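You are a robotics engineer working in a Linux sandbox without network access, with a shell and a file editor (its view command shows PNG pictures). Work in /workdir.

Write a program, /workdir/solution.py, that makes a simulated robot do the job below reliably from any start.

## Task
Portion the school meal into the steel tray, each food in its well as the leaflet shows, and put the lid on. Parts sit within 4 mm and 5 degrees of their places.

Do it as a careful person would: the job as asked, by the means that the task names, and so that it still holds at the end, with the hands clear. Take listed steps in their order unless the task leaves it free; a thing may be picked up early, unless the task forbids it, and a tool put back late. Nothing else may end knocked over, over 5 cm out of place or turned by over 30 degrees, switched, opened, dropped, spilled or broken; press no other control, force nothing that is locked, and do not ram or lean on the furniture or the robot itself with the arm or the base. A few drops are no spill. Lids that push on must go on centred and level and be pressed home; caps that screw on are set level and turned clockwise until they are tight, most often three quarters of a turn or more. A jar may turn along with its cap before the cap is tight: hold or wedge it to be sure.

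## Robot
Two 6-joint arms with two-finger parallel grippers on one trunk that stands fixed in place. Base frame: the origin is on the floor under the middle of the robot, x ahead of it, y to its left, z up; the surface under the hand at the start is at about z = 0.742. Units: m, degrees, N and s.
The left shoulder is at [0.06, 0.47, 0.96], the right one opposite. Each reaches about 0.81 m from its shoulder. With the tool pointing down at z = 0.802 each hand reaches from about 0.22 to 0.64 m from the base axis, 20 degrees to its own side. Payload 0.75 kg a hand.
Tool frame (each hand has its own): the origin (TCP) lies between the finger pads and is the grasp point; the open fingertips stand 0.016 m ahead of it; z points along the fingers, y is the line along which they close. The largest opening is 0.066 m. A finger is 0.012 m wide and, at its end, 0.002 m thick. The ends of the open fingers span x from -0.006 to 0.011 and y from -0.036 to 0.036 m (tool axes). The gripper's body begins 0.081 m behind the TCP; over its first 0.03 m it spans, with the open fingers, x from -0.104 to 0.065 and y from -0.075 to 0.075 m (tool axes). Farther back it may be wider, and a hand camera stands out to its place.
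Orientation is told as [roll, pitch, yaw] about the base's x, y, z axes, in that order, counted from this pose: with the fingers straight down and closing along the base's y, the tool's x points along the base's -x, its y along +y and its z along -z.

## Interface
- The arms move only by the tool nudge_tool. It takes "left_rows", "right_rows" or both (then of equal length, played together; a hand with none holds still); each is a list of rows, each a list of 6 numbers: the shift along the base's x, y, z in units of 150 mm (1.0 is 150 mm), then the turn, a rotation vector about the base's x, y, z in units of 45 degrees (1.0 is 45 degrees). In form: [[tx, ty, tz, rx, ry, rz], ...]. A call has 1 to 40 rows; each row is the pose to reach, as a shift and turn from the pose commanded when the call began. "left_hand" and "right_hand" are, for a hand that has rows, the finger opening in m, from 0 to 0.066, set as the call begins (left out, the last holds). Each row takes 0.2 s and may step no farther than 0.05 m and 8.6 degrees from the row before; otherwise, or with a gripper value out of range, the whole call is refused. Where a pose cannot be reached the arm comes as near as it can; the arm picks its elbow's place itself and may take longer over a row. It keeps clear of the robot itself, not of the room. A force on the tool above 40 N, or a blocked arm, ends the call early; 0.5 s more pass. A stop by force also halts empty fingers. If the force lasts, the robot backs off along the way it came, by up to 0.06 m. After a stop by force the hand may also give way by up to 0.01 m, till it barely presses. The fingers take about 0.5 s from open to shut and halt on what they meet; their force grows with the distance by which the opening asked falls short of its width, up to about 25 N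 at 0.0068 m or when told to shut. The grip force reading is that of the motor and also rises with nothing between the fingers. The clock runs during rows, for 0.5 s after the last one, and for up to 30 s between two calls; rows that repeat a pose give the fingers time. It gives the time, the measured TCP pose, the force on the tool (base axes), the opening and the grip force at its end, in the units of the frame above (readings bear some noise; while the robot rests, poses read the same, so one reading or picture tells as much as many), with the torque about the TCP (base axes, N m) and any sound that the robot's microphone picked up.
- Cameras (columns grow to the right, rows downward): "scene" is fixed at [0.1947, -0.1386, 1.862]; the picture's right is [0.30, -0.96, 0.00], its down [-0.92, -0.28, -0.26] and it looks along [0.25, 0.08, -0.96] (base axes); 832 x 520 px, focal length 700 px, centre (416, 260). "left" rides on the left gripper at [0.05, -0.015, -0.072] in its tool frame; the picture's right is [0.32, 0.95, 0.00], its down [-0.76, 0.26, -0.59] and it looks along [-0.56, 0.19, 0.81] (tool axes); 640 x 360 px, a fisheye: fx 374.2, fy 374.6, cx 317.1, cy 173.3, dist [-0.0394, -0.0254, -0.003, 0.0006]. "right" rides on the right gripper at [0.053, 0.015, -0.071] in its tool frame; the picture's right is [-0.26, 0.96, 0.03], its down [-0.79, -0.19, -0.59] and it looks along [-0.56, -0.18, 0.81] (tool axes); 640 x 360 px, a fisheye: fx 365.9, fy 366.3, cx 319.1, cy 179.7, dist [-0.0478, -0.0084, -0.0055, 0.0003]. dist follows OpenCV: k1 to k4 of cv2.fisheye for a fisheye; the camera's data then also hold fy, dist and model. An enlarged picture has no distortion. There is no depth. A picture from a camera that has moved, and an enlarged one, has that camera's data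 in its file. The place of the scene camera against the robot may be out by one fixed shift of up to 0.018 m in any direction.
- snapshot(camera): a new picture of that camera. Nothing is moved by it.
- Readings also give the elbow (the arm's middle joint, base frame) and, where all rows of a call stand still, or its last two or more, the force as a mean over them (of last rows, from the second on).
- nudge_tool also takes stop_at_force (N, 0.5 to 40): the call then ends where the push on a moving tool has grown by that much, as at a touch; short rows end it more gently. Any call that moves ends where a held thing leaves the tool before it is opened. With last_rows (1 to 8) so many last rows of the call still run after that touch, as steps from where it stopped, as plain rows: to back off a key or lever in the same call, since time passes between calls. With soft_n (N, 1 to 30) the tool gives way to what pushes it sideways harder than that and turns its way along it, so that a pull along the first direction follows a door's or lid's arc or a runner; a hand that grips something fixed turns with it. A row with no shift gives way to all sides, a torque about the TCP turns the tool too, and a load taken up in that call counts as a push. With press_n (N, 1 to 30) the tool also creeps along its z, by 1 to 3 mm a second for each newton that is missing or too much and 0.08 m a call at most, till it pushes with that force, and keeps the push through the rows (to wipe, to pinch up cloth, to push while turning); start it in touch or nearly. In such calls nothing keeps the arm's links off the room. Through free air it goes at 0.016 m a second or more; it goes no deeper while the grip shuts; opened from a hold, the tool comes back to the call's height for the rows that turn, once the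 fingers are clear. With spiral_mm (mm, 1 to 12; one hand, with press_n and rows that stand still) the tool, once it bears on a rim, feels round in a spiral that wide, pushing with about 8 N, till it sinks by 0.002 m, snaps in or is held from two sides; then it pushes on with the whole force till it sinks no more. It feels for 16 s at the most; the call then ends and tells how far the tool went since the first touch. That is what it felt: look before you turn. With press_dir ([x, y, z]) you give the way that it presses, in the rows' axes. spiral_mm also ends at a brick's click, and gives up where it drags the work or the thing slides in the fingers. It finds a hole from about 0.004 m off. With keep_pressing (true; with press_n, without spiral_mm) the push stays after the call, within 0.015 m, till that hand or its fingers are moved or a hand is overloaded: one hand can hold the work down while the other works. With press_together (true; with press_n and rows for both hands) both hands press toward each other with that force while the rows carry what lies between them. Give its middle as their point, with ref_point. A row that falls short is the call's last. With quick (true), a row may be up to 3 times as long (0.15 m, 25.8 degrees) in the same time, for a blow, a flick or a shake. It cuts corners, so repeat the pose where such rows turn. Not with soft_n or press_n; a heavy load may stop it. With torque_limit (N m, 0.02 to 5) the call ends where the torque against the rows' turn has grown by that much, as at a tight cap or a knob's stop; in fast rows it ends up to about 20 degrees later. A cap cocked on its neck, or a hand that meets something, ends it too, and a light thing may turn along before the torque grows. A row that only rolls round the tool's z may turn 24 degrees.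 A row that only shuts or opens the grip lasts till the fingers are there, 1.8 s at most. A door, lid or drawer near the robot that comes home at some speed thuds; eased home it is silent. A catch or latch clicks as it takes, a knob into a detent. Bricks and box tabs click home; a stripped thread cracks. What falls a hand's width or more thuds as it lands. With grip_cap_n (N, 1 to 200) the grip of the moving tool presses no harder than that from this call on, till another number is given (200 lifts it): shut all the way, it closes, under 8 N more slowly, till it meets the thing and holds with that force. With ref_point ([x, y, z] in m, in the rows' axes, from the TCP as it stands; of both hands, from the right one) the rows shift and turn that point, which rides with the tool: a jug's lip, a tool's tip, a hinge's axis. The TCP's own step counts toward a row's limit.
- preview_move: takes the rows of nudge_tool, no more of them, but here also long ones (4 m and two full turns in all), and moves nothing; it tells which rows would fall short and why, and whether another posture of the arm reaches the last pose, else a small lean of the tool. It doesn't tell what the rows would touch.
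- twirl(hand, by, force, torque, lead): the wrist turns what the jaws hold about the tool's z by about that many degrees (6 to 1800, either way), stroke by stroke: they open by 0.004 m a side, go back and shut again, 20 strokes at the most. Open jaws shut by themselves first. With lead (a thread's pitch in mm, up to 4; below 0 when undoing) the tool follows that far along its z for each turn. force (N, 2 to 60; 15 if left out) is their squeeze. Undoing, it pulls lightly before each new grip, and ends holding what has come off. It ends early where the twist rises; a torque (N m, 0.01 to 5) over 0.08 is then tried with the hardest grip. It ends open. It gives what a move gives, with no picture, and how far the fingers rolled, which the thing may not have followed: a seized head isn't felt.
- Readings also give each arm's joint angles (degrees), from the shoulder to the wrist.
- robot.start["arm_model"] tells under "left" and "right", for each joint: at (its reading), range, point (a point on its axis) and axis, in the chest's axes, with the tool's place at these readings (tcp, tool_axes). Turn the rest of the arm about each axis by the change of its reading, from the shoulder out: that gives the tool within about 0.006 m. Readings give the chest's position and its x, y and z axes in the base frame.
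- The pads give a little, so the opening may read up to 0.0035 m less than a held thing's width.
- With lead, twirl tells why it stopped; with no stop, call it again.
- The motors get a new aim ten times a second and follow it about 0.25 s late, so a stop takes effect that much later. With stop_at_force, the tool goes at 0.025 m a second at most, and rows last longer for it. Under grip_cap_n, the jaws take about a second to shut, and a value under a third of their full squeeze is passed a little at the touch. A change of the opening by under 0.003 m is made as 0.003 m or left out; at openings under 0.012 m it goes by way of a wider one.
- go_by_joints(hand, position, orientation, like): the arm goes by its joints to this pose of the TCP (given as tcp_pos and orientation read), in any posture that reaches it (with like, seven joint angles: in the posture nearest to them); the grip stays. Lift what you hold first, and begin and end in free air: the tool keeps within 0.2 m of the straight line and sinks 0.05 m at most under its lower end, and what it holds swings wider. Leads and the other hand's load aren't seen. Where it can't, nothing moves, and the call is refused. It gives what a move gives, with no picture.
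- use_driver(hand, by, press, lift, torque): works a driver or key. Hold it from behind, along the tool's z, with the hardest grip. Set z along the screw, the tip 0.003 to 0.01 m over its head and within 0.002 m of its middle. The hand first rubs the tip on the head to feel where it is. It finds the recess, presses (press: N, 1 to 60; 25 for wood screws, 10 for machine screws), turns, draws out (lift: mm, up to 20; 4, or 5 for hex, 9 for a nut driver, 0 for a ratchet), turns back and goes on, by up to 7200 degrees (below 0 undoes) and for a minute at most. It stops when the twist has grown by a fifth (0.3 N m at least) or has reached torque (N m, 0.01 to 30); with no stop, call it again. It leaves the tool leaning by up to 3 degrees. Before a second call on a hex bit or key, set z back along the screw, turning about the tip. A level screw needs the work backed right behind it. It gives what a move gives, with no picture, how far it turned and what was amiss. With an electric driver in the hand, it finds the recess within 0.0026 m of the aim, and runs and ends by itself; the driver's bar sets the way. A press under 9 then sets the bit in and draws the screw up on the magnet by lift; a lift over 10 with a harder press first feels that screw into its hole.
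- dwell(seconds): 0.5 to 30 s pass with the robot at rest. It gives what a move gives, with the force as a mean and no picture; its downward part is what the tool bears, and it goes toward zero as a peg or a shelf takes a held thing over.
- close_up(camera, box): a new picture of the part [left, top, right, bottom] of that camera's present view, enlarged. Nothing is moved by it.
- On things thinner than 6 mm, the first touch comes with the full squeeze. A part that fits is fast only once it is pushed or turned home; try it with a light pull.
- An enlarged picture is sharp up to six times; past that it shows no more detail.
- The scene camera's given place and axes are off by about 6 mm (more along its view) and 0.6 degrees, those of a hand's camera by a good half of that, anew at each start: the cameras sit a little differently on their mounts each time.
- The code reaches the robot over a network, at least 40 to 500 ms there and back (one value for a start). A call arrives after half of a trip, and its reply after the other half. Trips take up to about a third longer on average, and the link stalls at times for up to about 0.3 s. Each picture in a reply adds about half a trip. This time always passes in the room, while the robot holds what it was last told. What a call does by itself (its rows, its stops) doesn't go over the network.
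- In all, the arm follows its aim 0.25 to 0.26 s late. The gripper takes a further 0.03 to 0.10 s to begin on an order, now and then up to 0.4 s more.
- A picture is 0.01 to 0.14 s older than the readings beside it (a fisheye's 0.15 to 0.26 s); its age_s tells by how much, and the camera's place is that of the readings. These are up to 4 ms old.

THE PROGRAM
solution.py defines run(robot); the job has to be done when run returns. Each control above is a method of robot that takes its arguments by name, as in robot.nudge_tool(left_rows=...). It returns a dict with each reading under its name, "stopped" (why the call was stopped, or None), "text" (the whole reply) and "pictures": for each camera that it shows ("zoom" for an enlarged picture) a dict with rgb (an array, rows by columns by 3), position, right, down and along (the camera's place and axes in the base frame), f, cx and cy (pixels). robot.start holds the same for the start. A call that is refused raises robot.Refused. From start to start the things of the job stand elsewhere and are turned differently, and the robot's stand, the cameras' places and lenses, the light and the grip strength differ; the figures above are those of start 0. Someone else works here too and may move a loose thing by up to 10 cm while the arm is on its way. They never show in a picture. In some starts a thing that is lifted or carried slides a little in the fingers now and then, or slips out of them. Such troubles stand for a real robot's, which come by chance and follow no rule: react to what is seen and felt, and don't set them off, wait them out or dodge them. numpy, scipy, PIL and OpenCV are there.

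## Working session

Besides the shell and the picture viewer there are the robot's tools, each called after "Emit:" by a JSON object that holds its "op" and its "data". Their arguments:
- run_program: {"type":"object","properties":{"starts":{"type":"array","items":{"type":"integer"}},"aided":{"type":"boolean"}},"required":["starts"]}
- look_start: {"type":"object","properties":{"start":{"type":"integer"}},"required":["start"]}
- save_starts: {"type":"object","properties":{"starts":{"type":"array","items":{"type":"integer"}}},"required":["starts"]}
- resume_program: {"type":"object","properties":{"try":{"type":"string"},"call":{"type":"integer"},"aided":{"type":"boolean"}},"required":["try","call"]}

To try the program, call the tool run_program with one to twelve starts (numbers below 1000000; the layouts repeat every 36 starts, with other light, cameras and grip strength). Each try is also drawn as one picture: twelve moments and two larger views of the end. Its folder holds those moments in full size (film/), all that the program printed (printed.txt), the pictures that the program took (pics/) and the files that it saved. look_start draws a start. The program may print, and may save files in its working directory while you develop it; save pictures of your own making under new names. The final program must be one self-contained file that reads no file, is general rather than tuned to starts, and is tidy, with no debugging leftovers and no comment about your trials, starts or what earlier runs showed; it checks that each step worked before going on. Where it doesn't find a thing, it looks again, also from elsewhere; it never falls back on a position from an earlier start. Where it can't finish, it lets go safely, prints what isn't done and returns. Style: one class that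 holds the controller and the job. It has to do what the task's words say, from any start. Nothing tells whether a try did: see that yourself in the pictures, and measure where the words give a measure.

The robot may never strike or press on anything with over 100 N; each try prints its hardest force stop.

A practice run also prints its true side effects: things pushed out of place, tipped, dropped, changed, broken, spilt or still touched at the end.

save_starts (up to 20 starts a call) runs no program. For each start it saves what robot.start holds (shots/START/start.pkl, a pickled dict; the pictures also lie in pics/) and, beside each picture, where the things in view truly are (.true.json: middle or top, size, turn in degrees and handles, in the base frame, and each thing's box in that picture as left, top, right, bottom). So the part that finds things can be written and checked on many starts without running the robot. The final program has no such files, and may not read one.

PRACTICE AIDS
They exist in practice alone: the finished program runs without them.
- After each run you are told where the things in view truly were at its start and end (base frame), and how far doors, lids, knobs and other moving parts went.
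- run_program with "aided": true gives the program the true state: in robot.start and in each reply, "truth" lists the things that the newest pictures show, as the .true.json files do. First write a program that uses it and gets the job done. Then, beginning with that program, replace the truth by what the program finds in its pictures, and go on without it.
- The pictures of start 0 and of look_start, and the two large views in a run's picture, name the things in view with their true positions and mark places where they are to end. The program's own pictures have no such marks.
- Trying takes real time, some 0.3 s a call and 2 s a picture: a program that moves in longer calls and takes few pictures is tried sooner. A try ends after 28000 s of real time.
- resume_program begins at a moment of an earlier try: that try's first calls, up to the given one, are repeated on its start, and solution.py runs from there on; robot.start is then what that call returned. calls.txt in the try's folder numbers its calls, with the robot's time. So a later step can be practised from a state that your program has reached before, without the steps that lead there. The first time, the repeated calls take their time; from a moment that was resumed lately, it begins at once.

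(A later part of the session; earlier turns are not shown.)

```bash
cd /workdir && cat src/d_class.py src/f_slide.py
```

```text
class MealPacker:
    """Controller and job. A step that can't be done raises RuntimeError."""

    def __init__(self, robot):
        self.robot = robot
        self.reading = robot.start
        self.errors = np.zeros(len(ERROR_SIZE))
        self.aim = {hand: self.read_tcp(hand) for hand in HANDS}
        self.bias = {hand: np.zeros(6) for hand in HANDS}
        self.mount = {hand: inv(self.aim[hand]) @ self.stated_pose(robot.start['pictures'][hand])
                      for hand in HANDS}
        self.gain = {camera: np.ones(3) for camera in HANDS + ('scene',)}
        # An arm on the scene camera's side parks farther back, out of its view.
        eye = robot.start['pictures']['scene']['position']
        self.parking = {hand: PARKED_BACK if eye[1] / SHOULDER[hand][1] > 1.35 else PARKED
                        for hand in HANDS}
        self.tray = self.pan = self.pan_home = self.lid = None
        self.table_top = self.ground = self.charts = self.skyline = None
        self.foods = []
        self.held = dict.fromkeys(HANDS)  # the thing in each hand, posed in the hand's frame
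        self.errand = None, None  # the hand that was last sent somewhere, and to which posture
        self.mishaps = []  # the errands that ended in trouble

    # -------------------------------------------------------------------------------- moving

    def read_tcp(self, hand):
        spin = Rotation.from_euler('xyz', self.reading[hand + '_orientation'], degrees=True)
        return frame(self.reading[hand + '_tcp_pos'], spin) @ TOOL_DOWN

    def flipped(self, hand):
        return self.reading[hand + '_joint angles'][5] < 0

    def joints(self, hand):
        return inverse(hand, self.read_tcp(hand), self.flipped(hand))

    def gap(self, hand):
        return self.reading[hand + '_finger_gap']

    def arm_errors(self, hand):
        """An arm's joint offsets, the move that sets its base right, and its camera's error."""
        offsets, base, camera = self.errors[:-6].reshape(2, 3, 6)[HANDS.index(hand)]
        return offsets, displaced(shift(*SHOULDER[hand]), base) @ shift(*-SHOULDER[hand]), camera

    def pose(self, hand, joints=None):
        """Where the hand truly is, now or at these joint readings."""
        offsets, base, _ = self.arm_errors(hand)
        joints = self.joints(hand) if joints is None else joints
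        return base @ forward(hand, joints + offsets) @ TIP

    def joints_for(self, hand, pose, flipped=False):
        offsets, base, _ = self.arm_errors(hand)
        return inverse(hand, inv(base) @ pose @ inv(TIP), flipped, 0.6035) - offsets

    def jump(self, hand, joints):
        """Goes to a posture by the joints, after which the commanded pose is known exactly."""
        tcp = forward(hand, joints)
        angles = Rotation.from_matrix((tcp @ TOOL_DOWN)[:3, :3]).as_euler('xyz', degrees=True)
        self.reading = self.robot.go_by_joints(
            hand=hand, position=tcp[:3, 3].tolist(), orientation=angles.tolist(),
            like=np.insert(joints, 2, 0).tolist())
        self.aim[hand] = tcp

    def send(self, hand, aims, opening=None, hold=0, **options):
        """Commands these TCP poses in turn and holds the last for so many rows."""
        path, last = [], self.aim[hand]
        for aim in aims:
            step = difference(last, aim)
            path += between(last, aim, int(max(norm(step[:3]) / 0.048, norm(step[3:]) / 8.2)) + 1)
            last = aim
        path += [last] * hold
        if opening is not None:
            options[hand + '_hand'] = float(np.clip(opening, 0, WIDE))
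        for first in range(0, len(path), 40):
            part = path[first:first + 40]
            rows = [difference(self.aim[hand], p) / np.repeat([0.15, 45], 3) for p in part]
            options[hand + '_rows'] = np.array(rows).tolist()
            self.reading = self.robot.nudge_tool(**options)
            self.aim[hand] = part[-1]
            if self.reading['stopped'] or 'out of reach' in self.reading['text']:
                self.aim[hand] = self.read_tcp(hand)
                raise RuntimeError(self.reading['stopped'] or f'the {hand} arm fell short')

    def swing(self, hand, joints, **options):
        """Moves through free air, all joints turning evenly."""
        start = inverse(hand, self.aim[hand], self.flipped(hand))
        end = joints + joint_lag(joints)[0] + self.bias[hand]
        poses = forward(hand, np.linspace(start, end, 21))
        steps = np.array([difference(a, b) for a, b in zip(poses, poses[1:])])
        shifts, spins = norm(steps[:, :3], axis=1), norm(steps[:, 3:], axis=1)
        count = int(20 * max(shifts.max() / 0.046, spins.max() / 8)) + 2
        self.send(hand, forward(hand, np.linspace(start, end, count)[1:]), **options)

    def track(self, hand, goals, step):
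        """Joint angles along straight lines through the goals; None if the arm can't follow."""
        poses = [self.pose(hand)]
        for goal in goals:
            change = difference(poses[-1], goal)
            count = int(max(norm(change[:3]), norm(change[3:]) / 300) / step) + 1
            poses += between(poses[-1], goal, count)
        path = self.joints_for(hand, np.array(poses), self.flipped(hand))
        steady = np.abs(np.diff(path, axis=0)).max() < 40
        return path if steady and in_range(path, -JOINT_RESERVE).all() else None

    def glide(self, hand, *goals, step=0.012, hold=1, **options):
        """Moves in straight lines through the goals, leading each joint by its lag on the way."""
        path = self.track(hand, goals, step)
        if path is None:
            raise RuntimeError(f'the {hand} arm has no way to its goal')
        side, aims = np.zeros(6), []
        for before, joints in zip(path, path[1:]):
            side = np.clip(side + (joints - before) / 0.1, -1, 1)
            sag, friction = joint_lag(joints)
            aims.append(joints + sag + side * friction)
        aims += [aims[-1], path[-1] + sag]
        self.send(hand, forward(hand, aims + self.bias[hand]), hold=hold, **options)

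    def settle(self, hand, goal, within=0.001, tries=5, **options):
        """Glides to a pose in free air and corrects till the readings agree with it.

        Height counts for less than place, and small corrections are left to the wrist."""
        aim, weights, bias = goal, np.array([1, 1, 0.5]), self.bias[hand]
        for _ in range(tries):
            self.glide(hand, aim, **options)
            pose = self.pose(hand)
            error = difference(pose, goal)
            size = max(norm(weights * error[:3]), norm(error[3:]) / 1800)
            if size > 0.012:
                raise RuntimeError(f'the {hand} hand did not arrive')
            miss = self.joints_for(hand, aim, self.flipped(hand)) - self.joints(hand)
            self.bias[hand] = np.clip(self.bias[hand] + 0.25 * miss, bias - 0.3, bias + 0.3)
            if size < within:
                break
            lever = pose[:3, 3] - wrist_of(pose)
            left = lever / weights ** 2 * (lever @ error[:3]) / np.sum((lever / weights) ** 2)
            spin = np.degrees(np.cross(lever, error[:3] - left)) + lever * (lever @ error[3:])
            swivel = np.r_[error[:3] - left, spin / (lever @ lever)]
            by_wrist = norm(weights * left) < 0.8 * within and norm(swivel[3:] - error[3:]) < 1.2
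            aim = displaced(pose, swivel) if by_wrist else goal
        self.tally.append((_ + 1, *error)) #DEV

    def raised(self, poses, load=None, margin=0.018):
        """A row of hand poses, lifted into an arch that clears everything on the map."""
        points = carry(poses, np.vstack([hand_points(WIDE)] + ([underside(load)] if load else [])))
        below = self.skyline[cells(points)] / 1000
        heights = poses[:, 2, 3] + np.maximum(below + margin - points[..., 2], 0).max(1)
        rising, falling = np.maximum.accumulate(heights), np.maximum.accumulate(heights[::-1])[::-1]
        heights = np.minimum(rising, falling)
        return shift(z=heights - poses[:, 2, 3]) @ poses

    def arch(self, hand, end, margin=0.018):
        """Poses that lead over everything on the map to a posture, or to just above it."""
        start = self.joints(hand)
        count = int(np.abs(end - start) @ [0.3, 0.2, 0.2, 0.1, 0.1, 0.13]) + 2
        return self.raised(self.pose(hand, np.linspace(start, end, count)), self.held[hand], margin)

    def travel(self, hand, goal, margin=0.018, flipped=False, **options):
        """Goes over everything on the map to a pose, or to the lowest clear place above it.

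        Where the wrist can't turn on the way, it is turned high above the table."""
        end = self.joints_for(hand, goal, flipped)
        self.errand = hand, end
        poses = self.arch(hand, end, margin)
        if flipped != self.flipped(hand) or self.track(hand, poses, 0.035) is None:
            self.glide(hand, *self.arch(hand, np.r_[ALOFT[:3], self.joints(hand)[3:]]), step=0.035)
            if flipped != self.flipped(hand):
                side = np.array([1, 1, 1, 1, -1, 1])
                self.swing(hand, ALOFT if flipped else ALOFT * side)
                self.jump(hand, ALOFT * side if flipped else ALOFT)
            self.swing(hand, np.r_[ALOFT[:3], end[3:]], hold=1)
            poses = self.arch(hand, end, margin)
        self.glide(hand, *poses, step=0.035, hold=2, **options)

    def wariness(self, hand, joints):
        """A cost for postures like those that have led to trouble."""
        return sum(12 * (np.abs(joints - posture).max(-1) < 15)
                   for which, posture in self.mishaps if which == hand)

    def set_fingers(self, hand, opening, hold=3, **options):
        self.send(hand, [], opening, hold, **options)

    def parked(self, hand):
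        return np.abs(self.joints(hand) - self.parking[hand]).max() < 5

    def park(self, hand):
        if not self.parked(hand):
            self.travel(hand, self.pose(hand, self.parking[hand]), margin=0.04)

    # ------------------------------------------------------------------------------- cameras

    @staticmethod
    def stated_pose(picture):
        axes = np.c_[picture['right'], picture['down'], picture['along']]
        return frame(picture['position'], Rotation.from_matrix(axes))

    def camera_on_hand(self, hand):
        return inv(TIP) @ displaced(self.mount[hand], self.arm_errors(hand)[2])

    def camera_pose(self, view):
        if view.camera == 'scene':
            return displaced(view.stated, self.errors[-6:])
        return self.pose(view.camera, view.joints) @ self.camera_on_hand(view.camera)

    def limbs(self, hand):
        """Convex bodies round the fingers, gripper, forearm and upper arm."""
        points = hand_points(self.gap(hand))
        fingers = (points[:, 2] > -0.08) & (np.abs(points[:, 0]) < 0.04)
        cube = np.transpose(grid(*[(-0.04, 0.04)] * 3))
        wrist, elbow = wrist_of(self.pose(hand)) + cube, self.reading[hand + '_elbow'] + cube
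        return [carry(self.pose(hand), points[fingers]), carry(self.pose(hand), points[~fingers]),
                np.r_[wrist, elbow], np.r_[elbow, SHOULDER[hand] + cube]]

    def picture(self, camera, middle=(0, -0.3), half=1.1):
        """An enlarged picture of a window that is given in tangents from the camera's axis."""
        lens = self.robot.start['pictures'][camera]
        size = np.array(np.shape(lens['rgb'])[1::-1])
        aspect = size[1] / size[0] if camera == 'scene' else 0.02
        corners = np.array(middle) + np.outer([-half, half], [1, aspect])
        if camera != 'scene':
            tangent = norm(corners, axis=1, keepdims=True)
            corners *= np.arctan(tangent) / tangent
        box = np.sort([lens['cx'], lens['cy']] + lens['f'] * corners, 0)
        extent = np.clip(box[1] - box[0], 24, size)
        first = np.clip(box.mean(0) - extent / 2, 0, size - extent)
        reply = self.robot.close_up(camera=camera, box=[int(b) for b in (*first, *first + extent)])
        shot = reply['pictures']['zoom']
        view = SimpleNamespace(camera=camera, raw=np.asarray(shot['rgb'], np.uint8),
                               stated=self.stated_pose(shot), focal=shot['f'],
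                               centre=np.array([shot['cx'], shot['cy']]) - 0.5)
        if camera == 'scene':
            view.limbs = self.limbs('left') + self.limbs('right')
        else:
            view.opening = self.gap(camera)
            view.joints = inverse(camera, view.stated @ inv(self.mount[camera]),
                                  self.flipped(camera))
        return self.develop(view)

    def develop(self, view):
        """Gives a picture its true pose and colours, and a mask that leaves the robot out."""
        view.pose = self.camera_pose(view)
        view.rgb = (view.raw * self.gain[view.camera]).astype(np.float32)
        view.mask = np.ones(view.raw.shape[:2], np.uint8)
        if view.camera == 'scene':
            for limb in view.limbs:
                blank_out(view, limb)
        else:
            view.hand_pose = self.pose(view.camera, view.joints)
            for side in (-1, 1):
                finger = finger_points(view.opening, side, (0, 0.07, 0.085))
                blank_out(view, carry(view.hand_pose, finger))
            view.mask = cv2.erode(view.mask, np.ones((3, 3)), iterations=int(view.focal / 70))
        return view

    def look(self, camera, target, radius):
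        """A picture centred on a point, showing about that radius round it."""
        if camera == 'scene':
            stated = self.stated_pose(self.robot.start['pictures'][camera])
            eye = displaced(stated, self.errors[-6:])
        else:
            eye = self.pose(camera) @ self.camera_on_hand(camera)
        x, y, z = carry(inv(eye), np.array([target]))[0]
        if camera == 'scene':
            return self.picture(camera, (x / z, y / z), 1.6 * radius / z)
        above = max(-y / z - 0.47, 0)  # a window's middle can't lie above the fisheye's picture
        return self.picture(camera, (x / z, y / z + above), min(1.1 * (radius / z + above), 1.2))

    def viewpoint(self, hand, target, height, unlike=None):
        """Joint angles that show a point to the hand's camera, beside the fingers, from above."""
        bearing = np.degrees(np.arctan2(*(target - SHOULDER[hand])[1::-1]))
        slant, yaw = grid((0, 12, 24, 36, 48), np.arange(-180, 180, 15))
        poses = (level(*target, bearing) @ turn('y', -slant) @ level(0, 0, height, yaw)
                 @ TOOL_DOWN @ turn('y', 6) @ shift(*-self.camera_on_hand(hand)[:3, 3]))
        joints = self.joints_for(hand, poses)
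        cost = slant + 0.1 * np.abs(joints[:, 3]) + 0.03 * np.abs(joints[:, 5])
        cost += 0.05 * np.abs(joints - self.joints(hand)).max(1) + self.wariness(hand, joints)
        if unlike is not None:
            cost += 40 * (np.abs(joints[:, 5] - unlike[5]) < 70)
        usable = (in_range(joints, 3) & (joints[:, 2] > 29) & (joints[:, 4] > 15)
                  & (np.abs(joints[:, 3]) < 100))
        if not usable.any():
            raise RuntimeError(f'the {hand} hand finds no place to look from')
        return joints[np.argmin(np.where(usable, cost, np.inf))]

    def overlook(self, hand, target, radius, height=0.36, unlike=None, aside=0.0):
        self.park(OTHER[hand])
        joints = self.viewpoint(hand, target + aside, height, unlike)
        self.travel(hand, self.pose(hand, joints), margin=0.04)
        return self.look(hand, target, radius)

    def inspect(self, hand, target, radius, apart=0.0):
        """Two pictures from above, with the hand turned between them, and one of the scene."""
        aside = np.cross(target - SHOULDER[hand], [0, 0, 1])
        aside *= apart / 2 / norm(aside)
        first = self.overlook(hand, target, radius, aside=aside)
        second = self.overlook(hand, target, radius, unlike=first.joints, aside=-aside)
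        self.park(hand)
        return [first, second, self.look('scene', target, radius)]

    def scene_pictures(self):
        """The scene camera's whole view, in four enlarged quarters."""
        lens = self.robot.start['pictures']['scene']
        field = np.array([lens['cx'], lens['cy']]) / lens['f']
        return [self.picture('scene', field * quarter, 0.55 * field[0])
                for quarter in product((-0.45, 0.45), repeat=2)]

    # --------------------------------------------------------------------------- calibration

    def calibrate(self):
        """Finds the errors of arms and cameras from features that many pictures have in common."""
        for hand in HANDS:
            self.jump(hand, self.joints(hand))
            self.swing(hand, self.parking[hand])
        views = self.scene_pictures()
        for hand in HANDS:
            for joints in CALIBRATION_POSTURES:
                self.swing(hand, joints, hold=3, opening=WIDE)
                views.append(self.picture(hand))
            self.swing(hand, self.parking[hand])
        self.solve_errors(views)
        self.balance_colours(views)
        return views

    def solve_errors(self, views):
        matches = self.match_features(views)
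        for scale in (0.1, 0.05, 0.03, 0.02, 0.01, 0.006, 0.004, 0.003, 0.002, 0.002, 0.002):
            now, miss, slopes = self.errors, self.ray_misses(views, matches), []
            for nudge in np.diag(ERROR_SIZE):
                self.errors = now + 0.01 * nudge
                slopes.append((self.ray_misses(views, matches) - miss) / 0.01)
            weighted = np.array(slopes) / ((0.002 + scale / 2) * (1 + (miss / scale) ** 2)) ** 2
            step = np.linalg.solve(weighted @ np.transpose(slopes) + np.eye(len(now)),
                                   weighted @ miss + now / ERROR_SIZE)
            self.errors = now - step * ERROR_SIZE
        if np.sum(np.abs(self.ray_misses(views, matches)) < 0.002) < 300:
            raise RuntimeError('the cameras could not be calibrated')

    def balance_colours(self, views):
        """Makes the fingers grey in the hands' pictures, and the scene's colours agree."""
        for hand in HANDS:
            fingers = np.vstack([v.raw[v.mask == 0][::20] for v in views if v.camera == hand]) + 1.0
            self.gain[hand] = 1 / np.median(fingers / fingers.mean(1, keepdims=True), 0)
        self.gain['scene'] = np.ones(3)
        plan = plan_view([self.develop(view) for view in views], *WORK_AREA, 0.01)
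        tints, seen = [], True
        for cameras in (HANDS, ('scene',)):
            total = sum(rgb * trust[..., None] for (rgb, trust), view in zip(plan.layers, views)
                        if view.camera in cameras) + 1e-3
            tints.append(total / total.mean(2, keepdims=True))
            seen = seen & (total.min(2) > 10)
        self.gain['scene'] = np.median((tints[0] / tints[1])[seen], 0)
        for view in views:
            self.develop(view)

    @staticmethod
    def match_features(views):
        """Rows of two view numbers and the two rays under which they show the same feature."""
        sift = cv2.SIFT_create(1800, contrastThreshold=0.02, enable_precise_upscale=True)
        found, matches = {}, []
        for i, view in enumerate(views):
            spots, codes = sift.detectAndCompute(cv2.cvtColor(view.raw, cv2.COLOR_RGB2GRAY),
                                                 view.mask)
            if len(spots) > 10:
                found[i] = (rays(view, np.array([spot.pt for spot in spots])),
                            np.sqrt(codes / codes.sum(1, keepdims=True)))
        for i, j in combinations(found, 2):
            if norm(views[i].pose[:3, 3] - views[j].pose[:3, 3]) < 0.03:
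                continue
            apart = 1 - found[i][1] @ found[j][1].T
            nearest = apart.argmin(1)
            best, second = np.partition(apart, 1, axis=1)[:, :2].T
            good = (apart.argmin(0)[nearest] == np.arange(len(best))) & (best < 0.64 * second)
            matches.append(np.c_[np.tile([i, j], (good.sum(), 1)), found[i][0][good],
                                 found[j][0][nearest[good]]])
        return np.vstack(matches)

    def ray_misses(self, views, matches):
        """The angle, in radians, by which each pair of matched rays fails to meet."""
        poses = np.array([self.camera_pose(view) for view in views])
        first, second = poses[matches[:, :2].T.astype(int)]
        a = np.einsum('nij,nj->ni', first[:, :3, :3], matches[:, 2:5])
        b = np.einsum('nij,nj->ni', second[:, :3, :3], matches[:, 5:8])
        baseline = second[:, :3, 3] - first[:, :3, 3]
        across_a, across_b = np.cross(baseline, a), np.cross(baseline, b)
        return np.sum(across_a * b, 1) / np.sqrt(np.sum(across_a ** 2 + across_b ** 2, 1))

    # ------------------------------------------------------------------ sliding tray and pan

    def slide_paths(self, vessel, yaws, *ignored):
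        """Staying put and all clear ways along which a vessel can slide, as rows of poses.

        The tray may pass under the lid's overhang, and keeps out of the pan's home."""
        self.chart(vessel, self.lid, *self.foods, *ignored)
        blocked = (grown(self.charts[-1], 3) > self.ground.min()).astype(np.uint8)
        if vessel is self.tray:
            blocked[grown(self.ground, 28) > self.ground.min()] = 1
            paint(blocked, underside(thing_at('pan', self.pan_home, self.pan.scale), 1.03), 1)
        on_the_way, rim = blocked.copy(), rim_of(vessel)
        paint(blocked, underside(self.lid, 1.06), 1)
        paint(on_the_way, underside(self.lid, 0.9), 1)
        paint(on_the_way, underside(vessel, 1.03), 0)
        paths, share = [[[vessel.pose] * 8]], np.linspace(0.125, 1, 8)
        for yaw, late in product(yaws, (1, 3)):
            x, y = grid(SLIDES, SLIDES)
            ends = shift(x, y) @ vessel.pose @ turn('z', yaw)
            clear = (self.table_top[cells(carry(ends, 0.7 * rim))].all(1)
                     & ~blocked[cells(carry(ends, rim))].any(1))
            ways = (shift(np.outer(x[clear], share), np.outer(y[clear], share)) @ vessel.pose
                    @ turn('z', yaw * share ** late))
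            paths.append(ways[~on_the_way[cells(carry(ways, rim))].any((1, 2))])
        return np.concatenate(paths)

    def slide_costs(self, vessel, paths):
        """The cost of each path by its length, its turn and its end's overhang at the edge."""
        change = inv(vessel.pose) @ paths[:, -1]
        borne = self.table_top[cells(carry(paths[:, -1], 0.9 * rim_of(vessel)))].mean(1)
        length, spin = norm(change[:, :3, 3], axis=1), np.abs(yaw_of(change))
        return 150 * length + 0.2 * spin + 100 * (1 - borne)

    def slide_grip(self, vessel, path):
        """Cost, hand and grip of the best way to draw a vessel along a path."""
        grips, cost = vessel_grips(vessel)
        move, arm = difference(vessel.pose, path[-1]), (vessel.pose @ grips - vessel.pose)[:, :3, 3]
        heading = move[:3] / (norm(move[:3]) + 0.01)
        cost = (cost + 300 * norm(np.cross(arm, heading)[:, 2:], axis=1)
                + 5 * abs(move[5]) * norm(arm[:, :2], axis=1) + 150 * np.maximum(-arm @ heading, 0))
        self.chart(vessel)
        ways = []
        for hand in HANDS:
            poses = np.array([vessel.pose, path[3], path[-1]])[:, None] @ grips
            steady = np.abs(np.diff(self.joints_for(hand, poses), axis=0)).max((0, 2)) < 120
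            total = np.where(steady, cost + self.effort(hand, poses, 0.035).max(0), np.inf)
            ways.append((total.min(), hand, grips[total.argmin()]))
        return min(ways, key=lambda way: way[0])

    def slide(self, vessel, path):
        cost, hand, grip = self.slide_grip(vessel, path)
        self.say('slide', vessel.kind, hand, cost, difference(vessel.pose, path[-1]), grip[:3, 3]) #DEV
        if not np.isfinite(cost):
            raise RuntimeError(f'no hold was found on the {vessel.kind}')
        self.chart()
        self.park(OTHER[hand])
        self.travel(hand, vessel.pose @ grip, opening=0.035)
        self.confirm(vessel, [self.look('scene', middle_of(vessel), 0.21), self.picture(hand)])
        self.settle(hand, vessel.pose @ grip, 0.002)
        self.set_fingers(hand, 0, hold=4, grip_cap_n=200)
        self.say('pinch', self.gap(hand), self.reading[hand + '_contact_force']) #DEV
        if not 0.001 < self.gap(hand) < 0.025:
            raise RuntimeError(f'the {vessel.kind} is not between the fingers')
        self.glide(hand, *path @ grip, step=0.008)
        self.say('slid', self.gap(hand), self.reading[hand + '_contact_force']) #DEV
        self.set_fingers(hand, 0.035)
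        self.glide(hand, shift(z=0.05) @ self.pose(hand))
        self.relocate(vessel, path[-1])
        self.refind('left' if vessel is self.pan else 'right', vessel)

    def reach_costs(self, food, things, moves):
        """For each hand, the least cost of gripping a food among things, after each move of all."""
        grips, widths, cost = food_grips(food)
        chart, hands = relief(self.ground.min(), things), (food.pose @ grips).reshape(-1, 4, 4)
        charts, count = [grown(chart, margin) for margin in MARGINS], grips.shape[1]
        cost = np.repeat(cost, count) + crowding(charts, hands, np.repeat(widths + 0.005, count))
        wrists = carry(moves, wrist_of(hands[cost < 70]))
        return [np.min(stretch(hand, wrists, 0.006) + cost[cost < 70], 1, initial=300)
                for hand in HANDS]

    def serving_costs(self, poses, courses):
        """For each pose of the tray, the cost to the right hand of putting these courses in."""
        meal = [thing_at(kind, self.place_of(course), self.tray.scale)
                for course, (kind, *_) in enumerate(MENU)]
        return sum(self.reach_costs(meal[i], [self.tray] + meal[:i], poses @ inv(self.tray.pose))[1]
                   for i in courses)

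    def fetching_costs(self, poses, wanted=()):
        """For each pose of the pan, the cost of getting its food to the right hand."""
        pan = self.pan
        spots = carry(poses, 0.7 * rim_of(pan))
        left, right = (norm((spots - SHOULDER[hand])[..., :2], axis=2) for hand in HANDS)
        relay = 12 + (np.maximum(np.maximum(left, right).min(1) - 0.585, 0) / 0.009) ** 2
        foods, total = [food for food in self.foods if lies_in(food, pan)], np.zeros(len(poses))
        for food in foods:
            left, right = self.reach_costs(food, [pan] + [f for f in foods if f is not food],
                                           poses @ inv(pan.pose))
            weight = 1 / len(wanted) if food in wanted else 0.3
            total += weight * np.minimum(right, 0.5 * left + relay)
        return total

    def improve(self, vessel, paths, costs, further_cost, count=30):
        """Slides a vessel along the best of these paths, unless that is to stay; tells if it did.

        further_cost rates things as they stand, and is asked for the most promising places."""
        home, ways = vessel.pose, []
        costs = costs + self.slide_costs(vessel, paths) + 15 * (np.arange(len(paths)) > 0)
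        while len(ways) < count and costs.min() < cheapest(ways).cost - 10:
            i = costs.argmin() if ways else 0
            cost = costs[i] + (0.5 * self.slide_grip(vessel, paths[i])[0] if i else 0)
            if cost < cheapest(ways).cost:
                self.relocate(vessel, paths[i, -1])
                cost += min(further_cost(), 500)
                self.relocate(vessel, home)
            ways.append(SimpleNamespace(cost=cost, path=paths[i]))
            change = inv(paths[i, -1]) @ paths[:, -1]
            alike = (norm(change[:, :3, 3], axis=1) < 0.025) & (np.abs(yaw_of(change)) < 11)
            costs[alike if i else 0] = np.inf
        self.say('improve', vessel.kind, len(paths), len(ways), ways[0].cost, cheapest(ways).cost) #DEV
        if cheapest(ways) is not ways[0]:
            self.slide(vessel, cheapest(ways).path)
        return cheapest(ways) is not ways[0]

    def place_tray(self):
        """Moves the tray if it is ill placed for filling, for the pan to come within reach, or for
        the lid; tells whether it did."""
        tray = self.tray
        pans = self.slide_paths(self.pan, PAN_TURNS, tray)
        fetching = self.fetching_costs(pans[:, -1]) + self.slide_costs(self.pan, pans)
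        rims = carry(pans[:, -1], rim_of(self.pan))

        def further_cost():
            reach = np.abs(carry(inv(tray.pose), rims)[..., :2])
            apart = np.any(reach > half_size(tray)[:2] + 0.016, 2).all(1)
            return np.min(fetching[apart], initial=fetching[0]) - fetching.min() + self.lid_cost()
        paths = self.slide_paths(tray, TRAY_TURNS)
        served = sum(lies_in(food, tray) for food in self.foods)
        costs = self.serving_costs(paths[:, -1], range(served, len(MENU))) + np.zeros(len(paths))
        has_room = np.any(np.abs(paths[1:, -1] - tray.pose).max((1, 2)) < 1e-6)
        costs[0] += -10 if has_room or served else 75
        return self.improve(tray, paths, costs, further_cost, 40)
```

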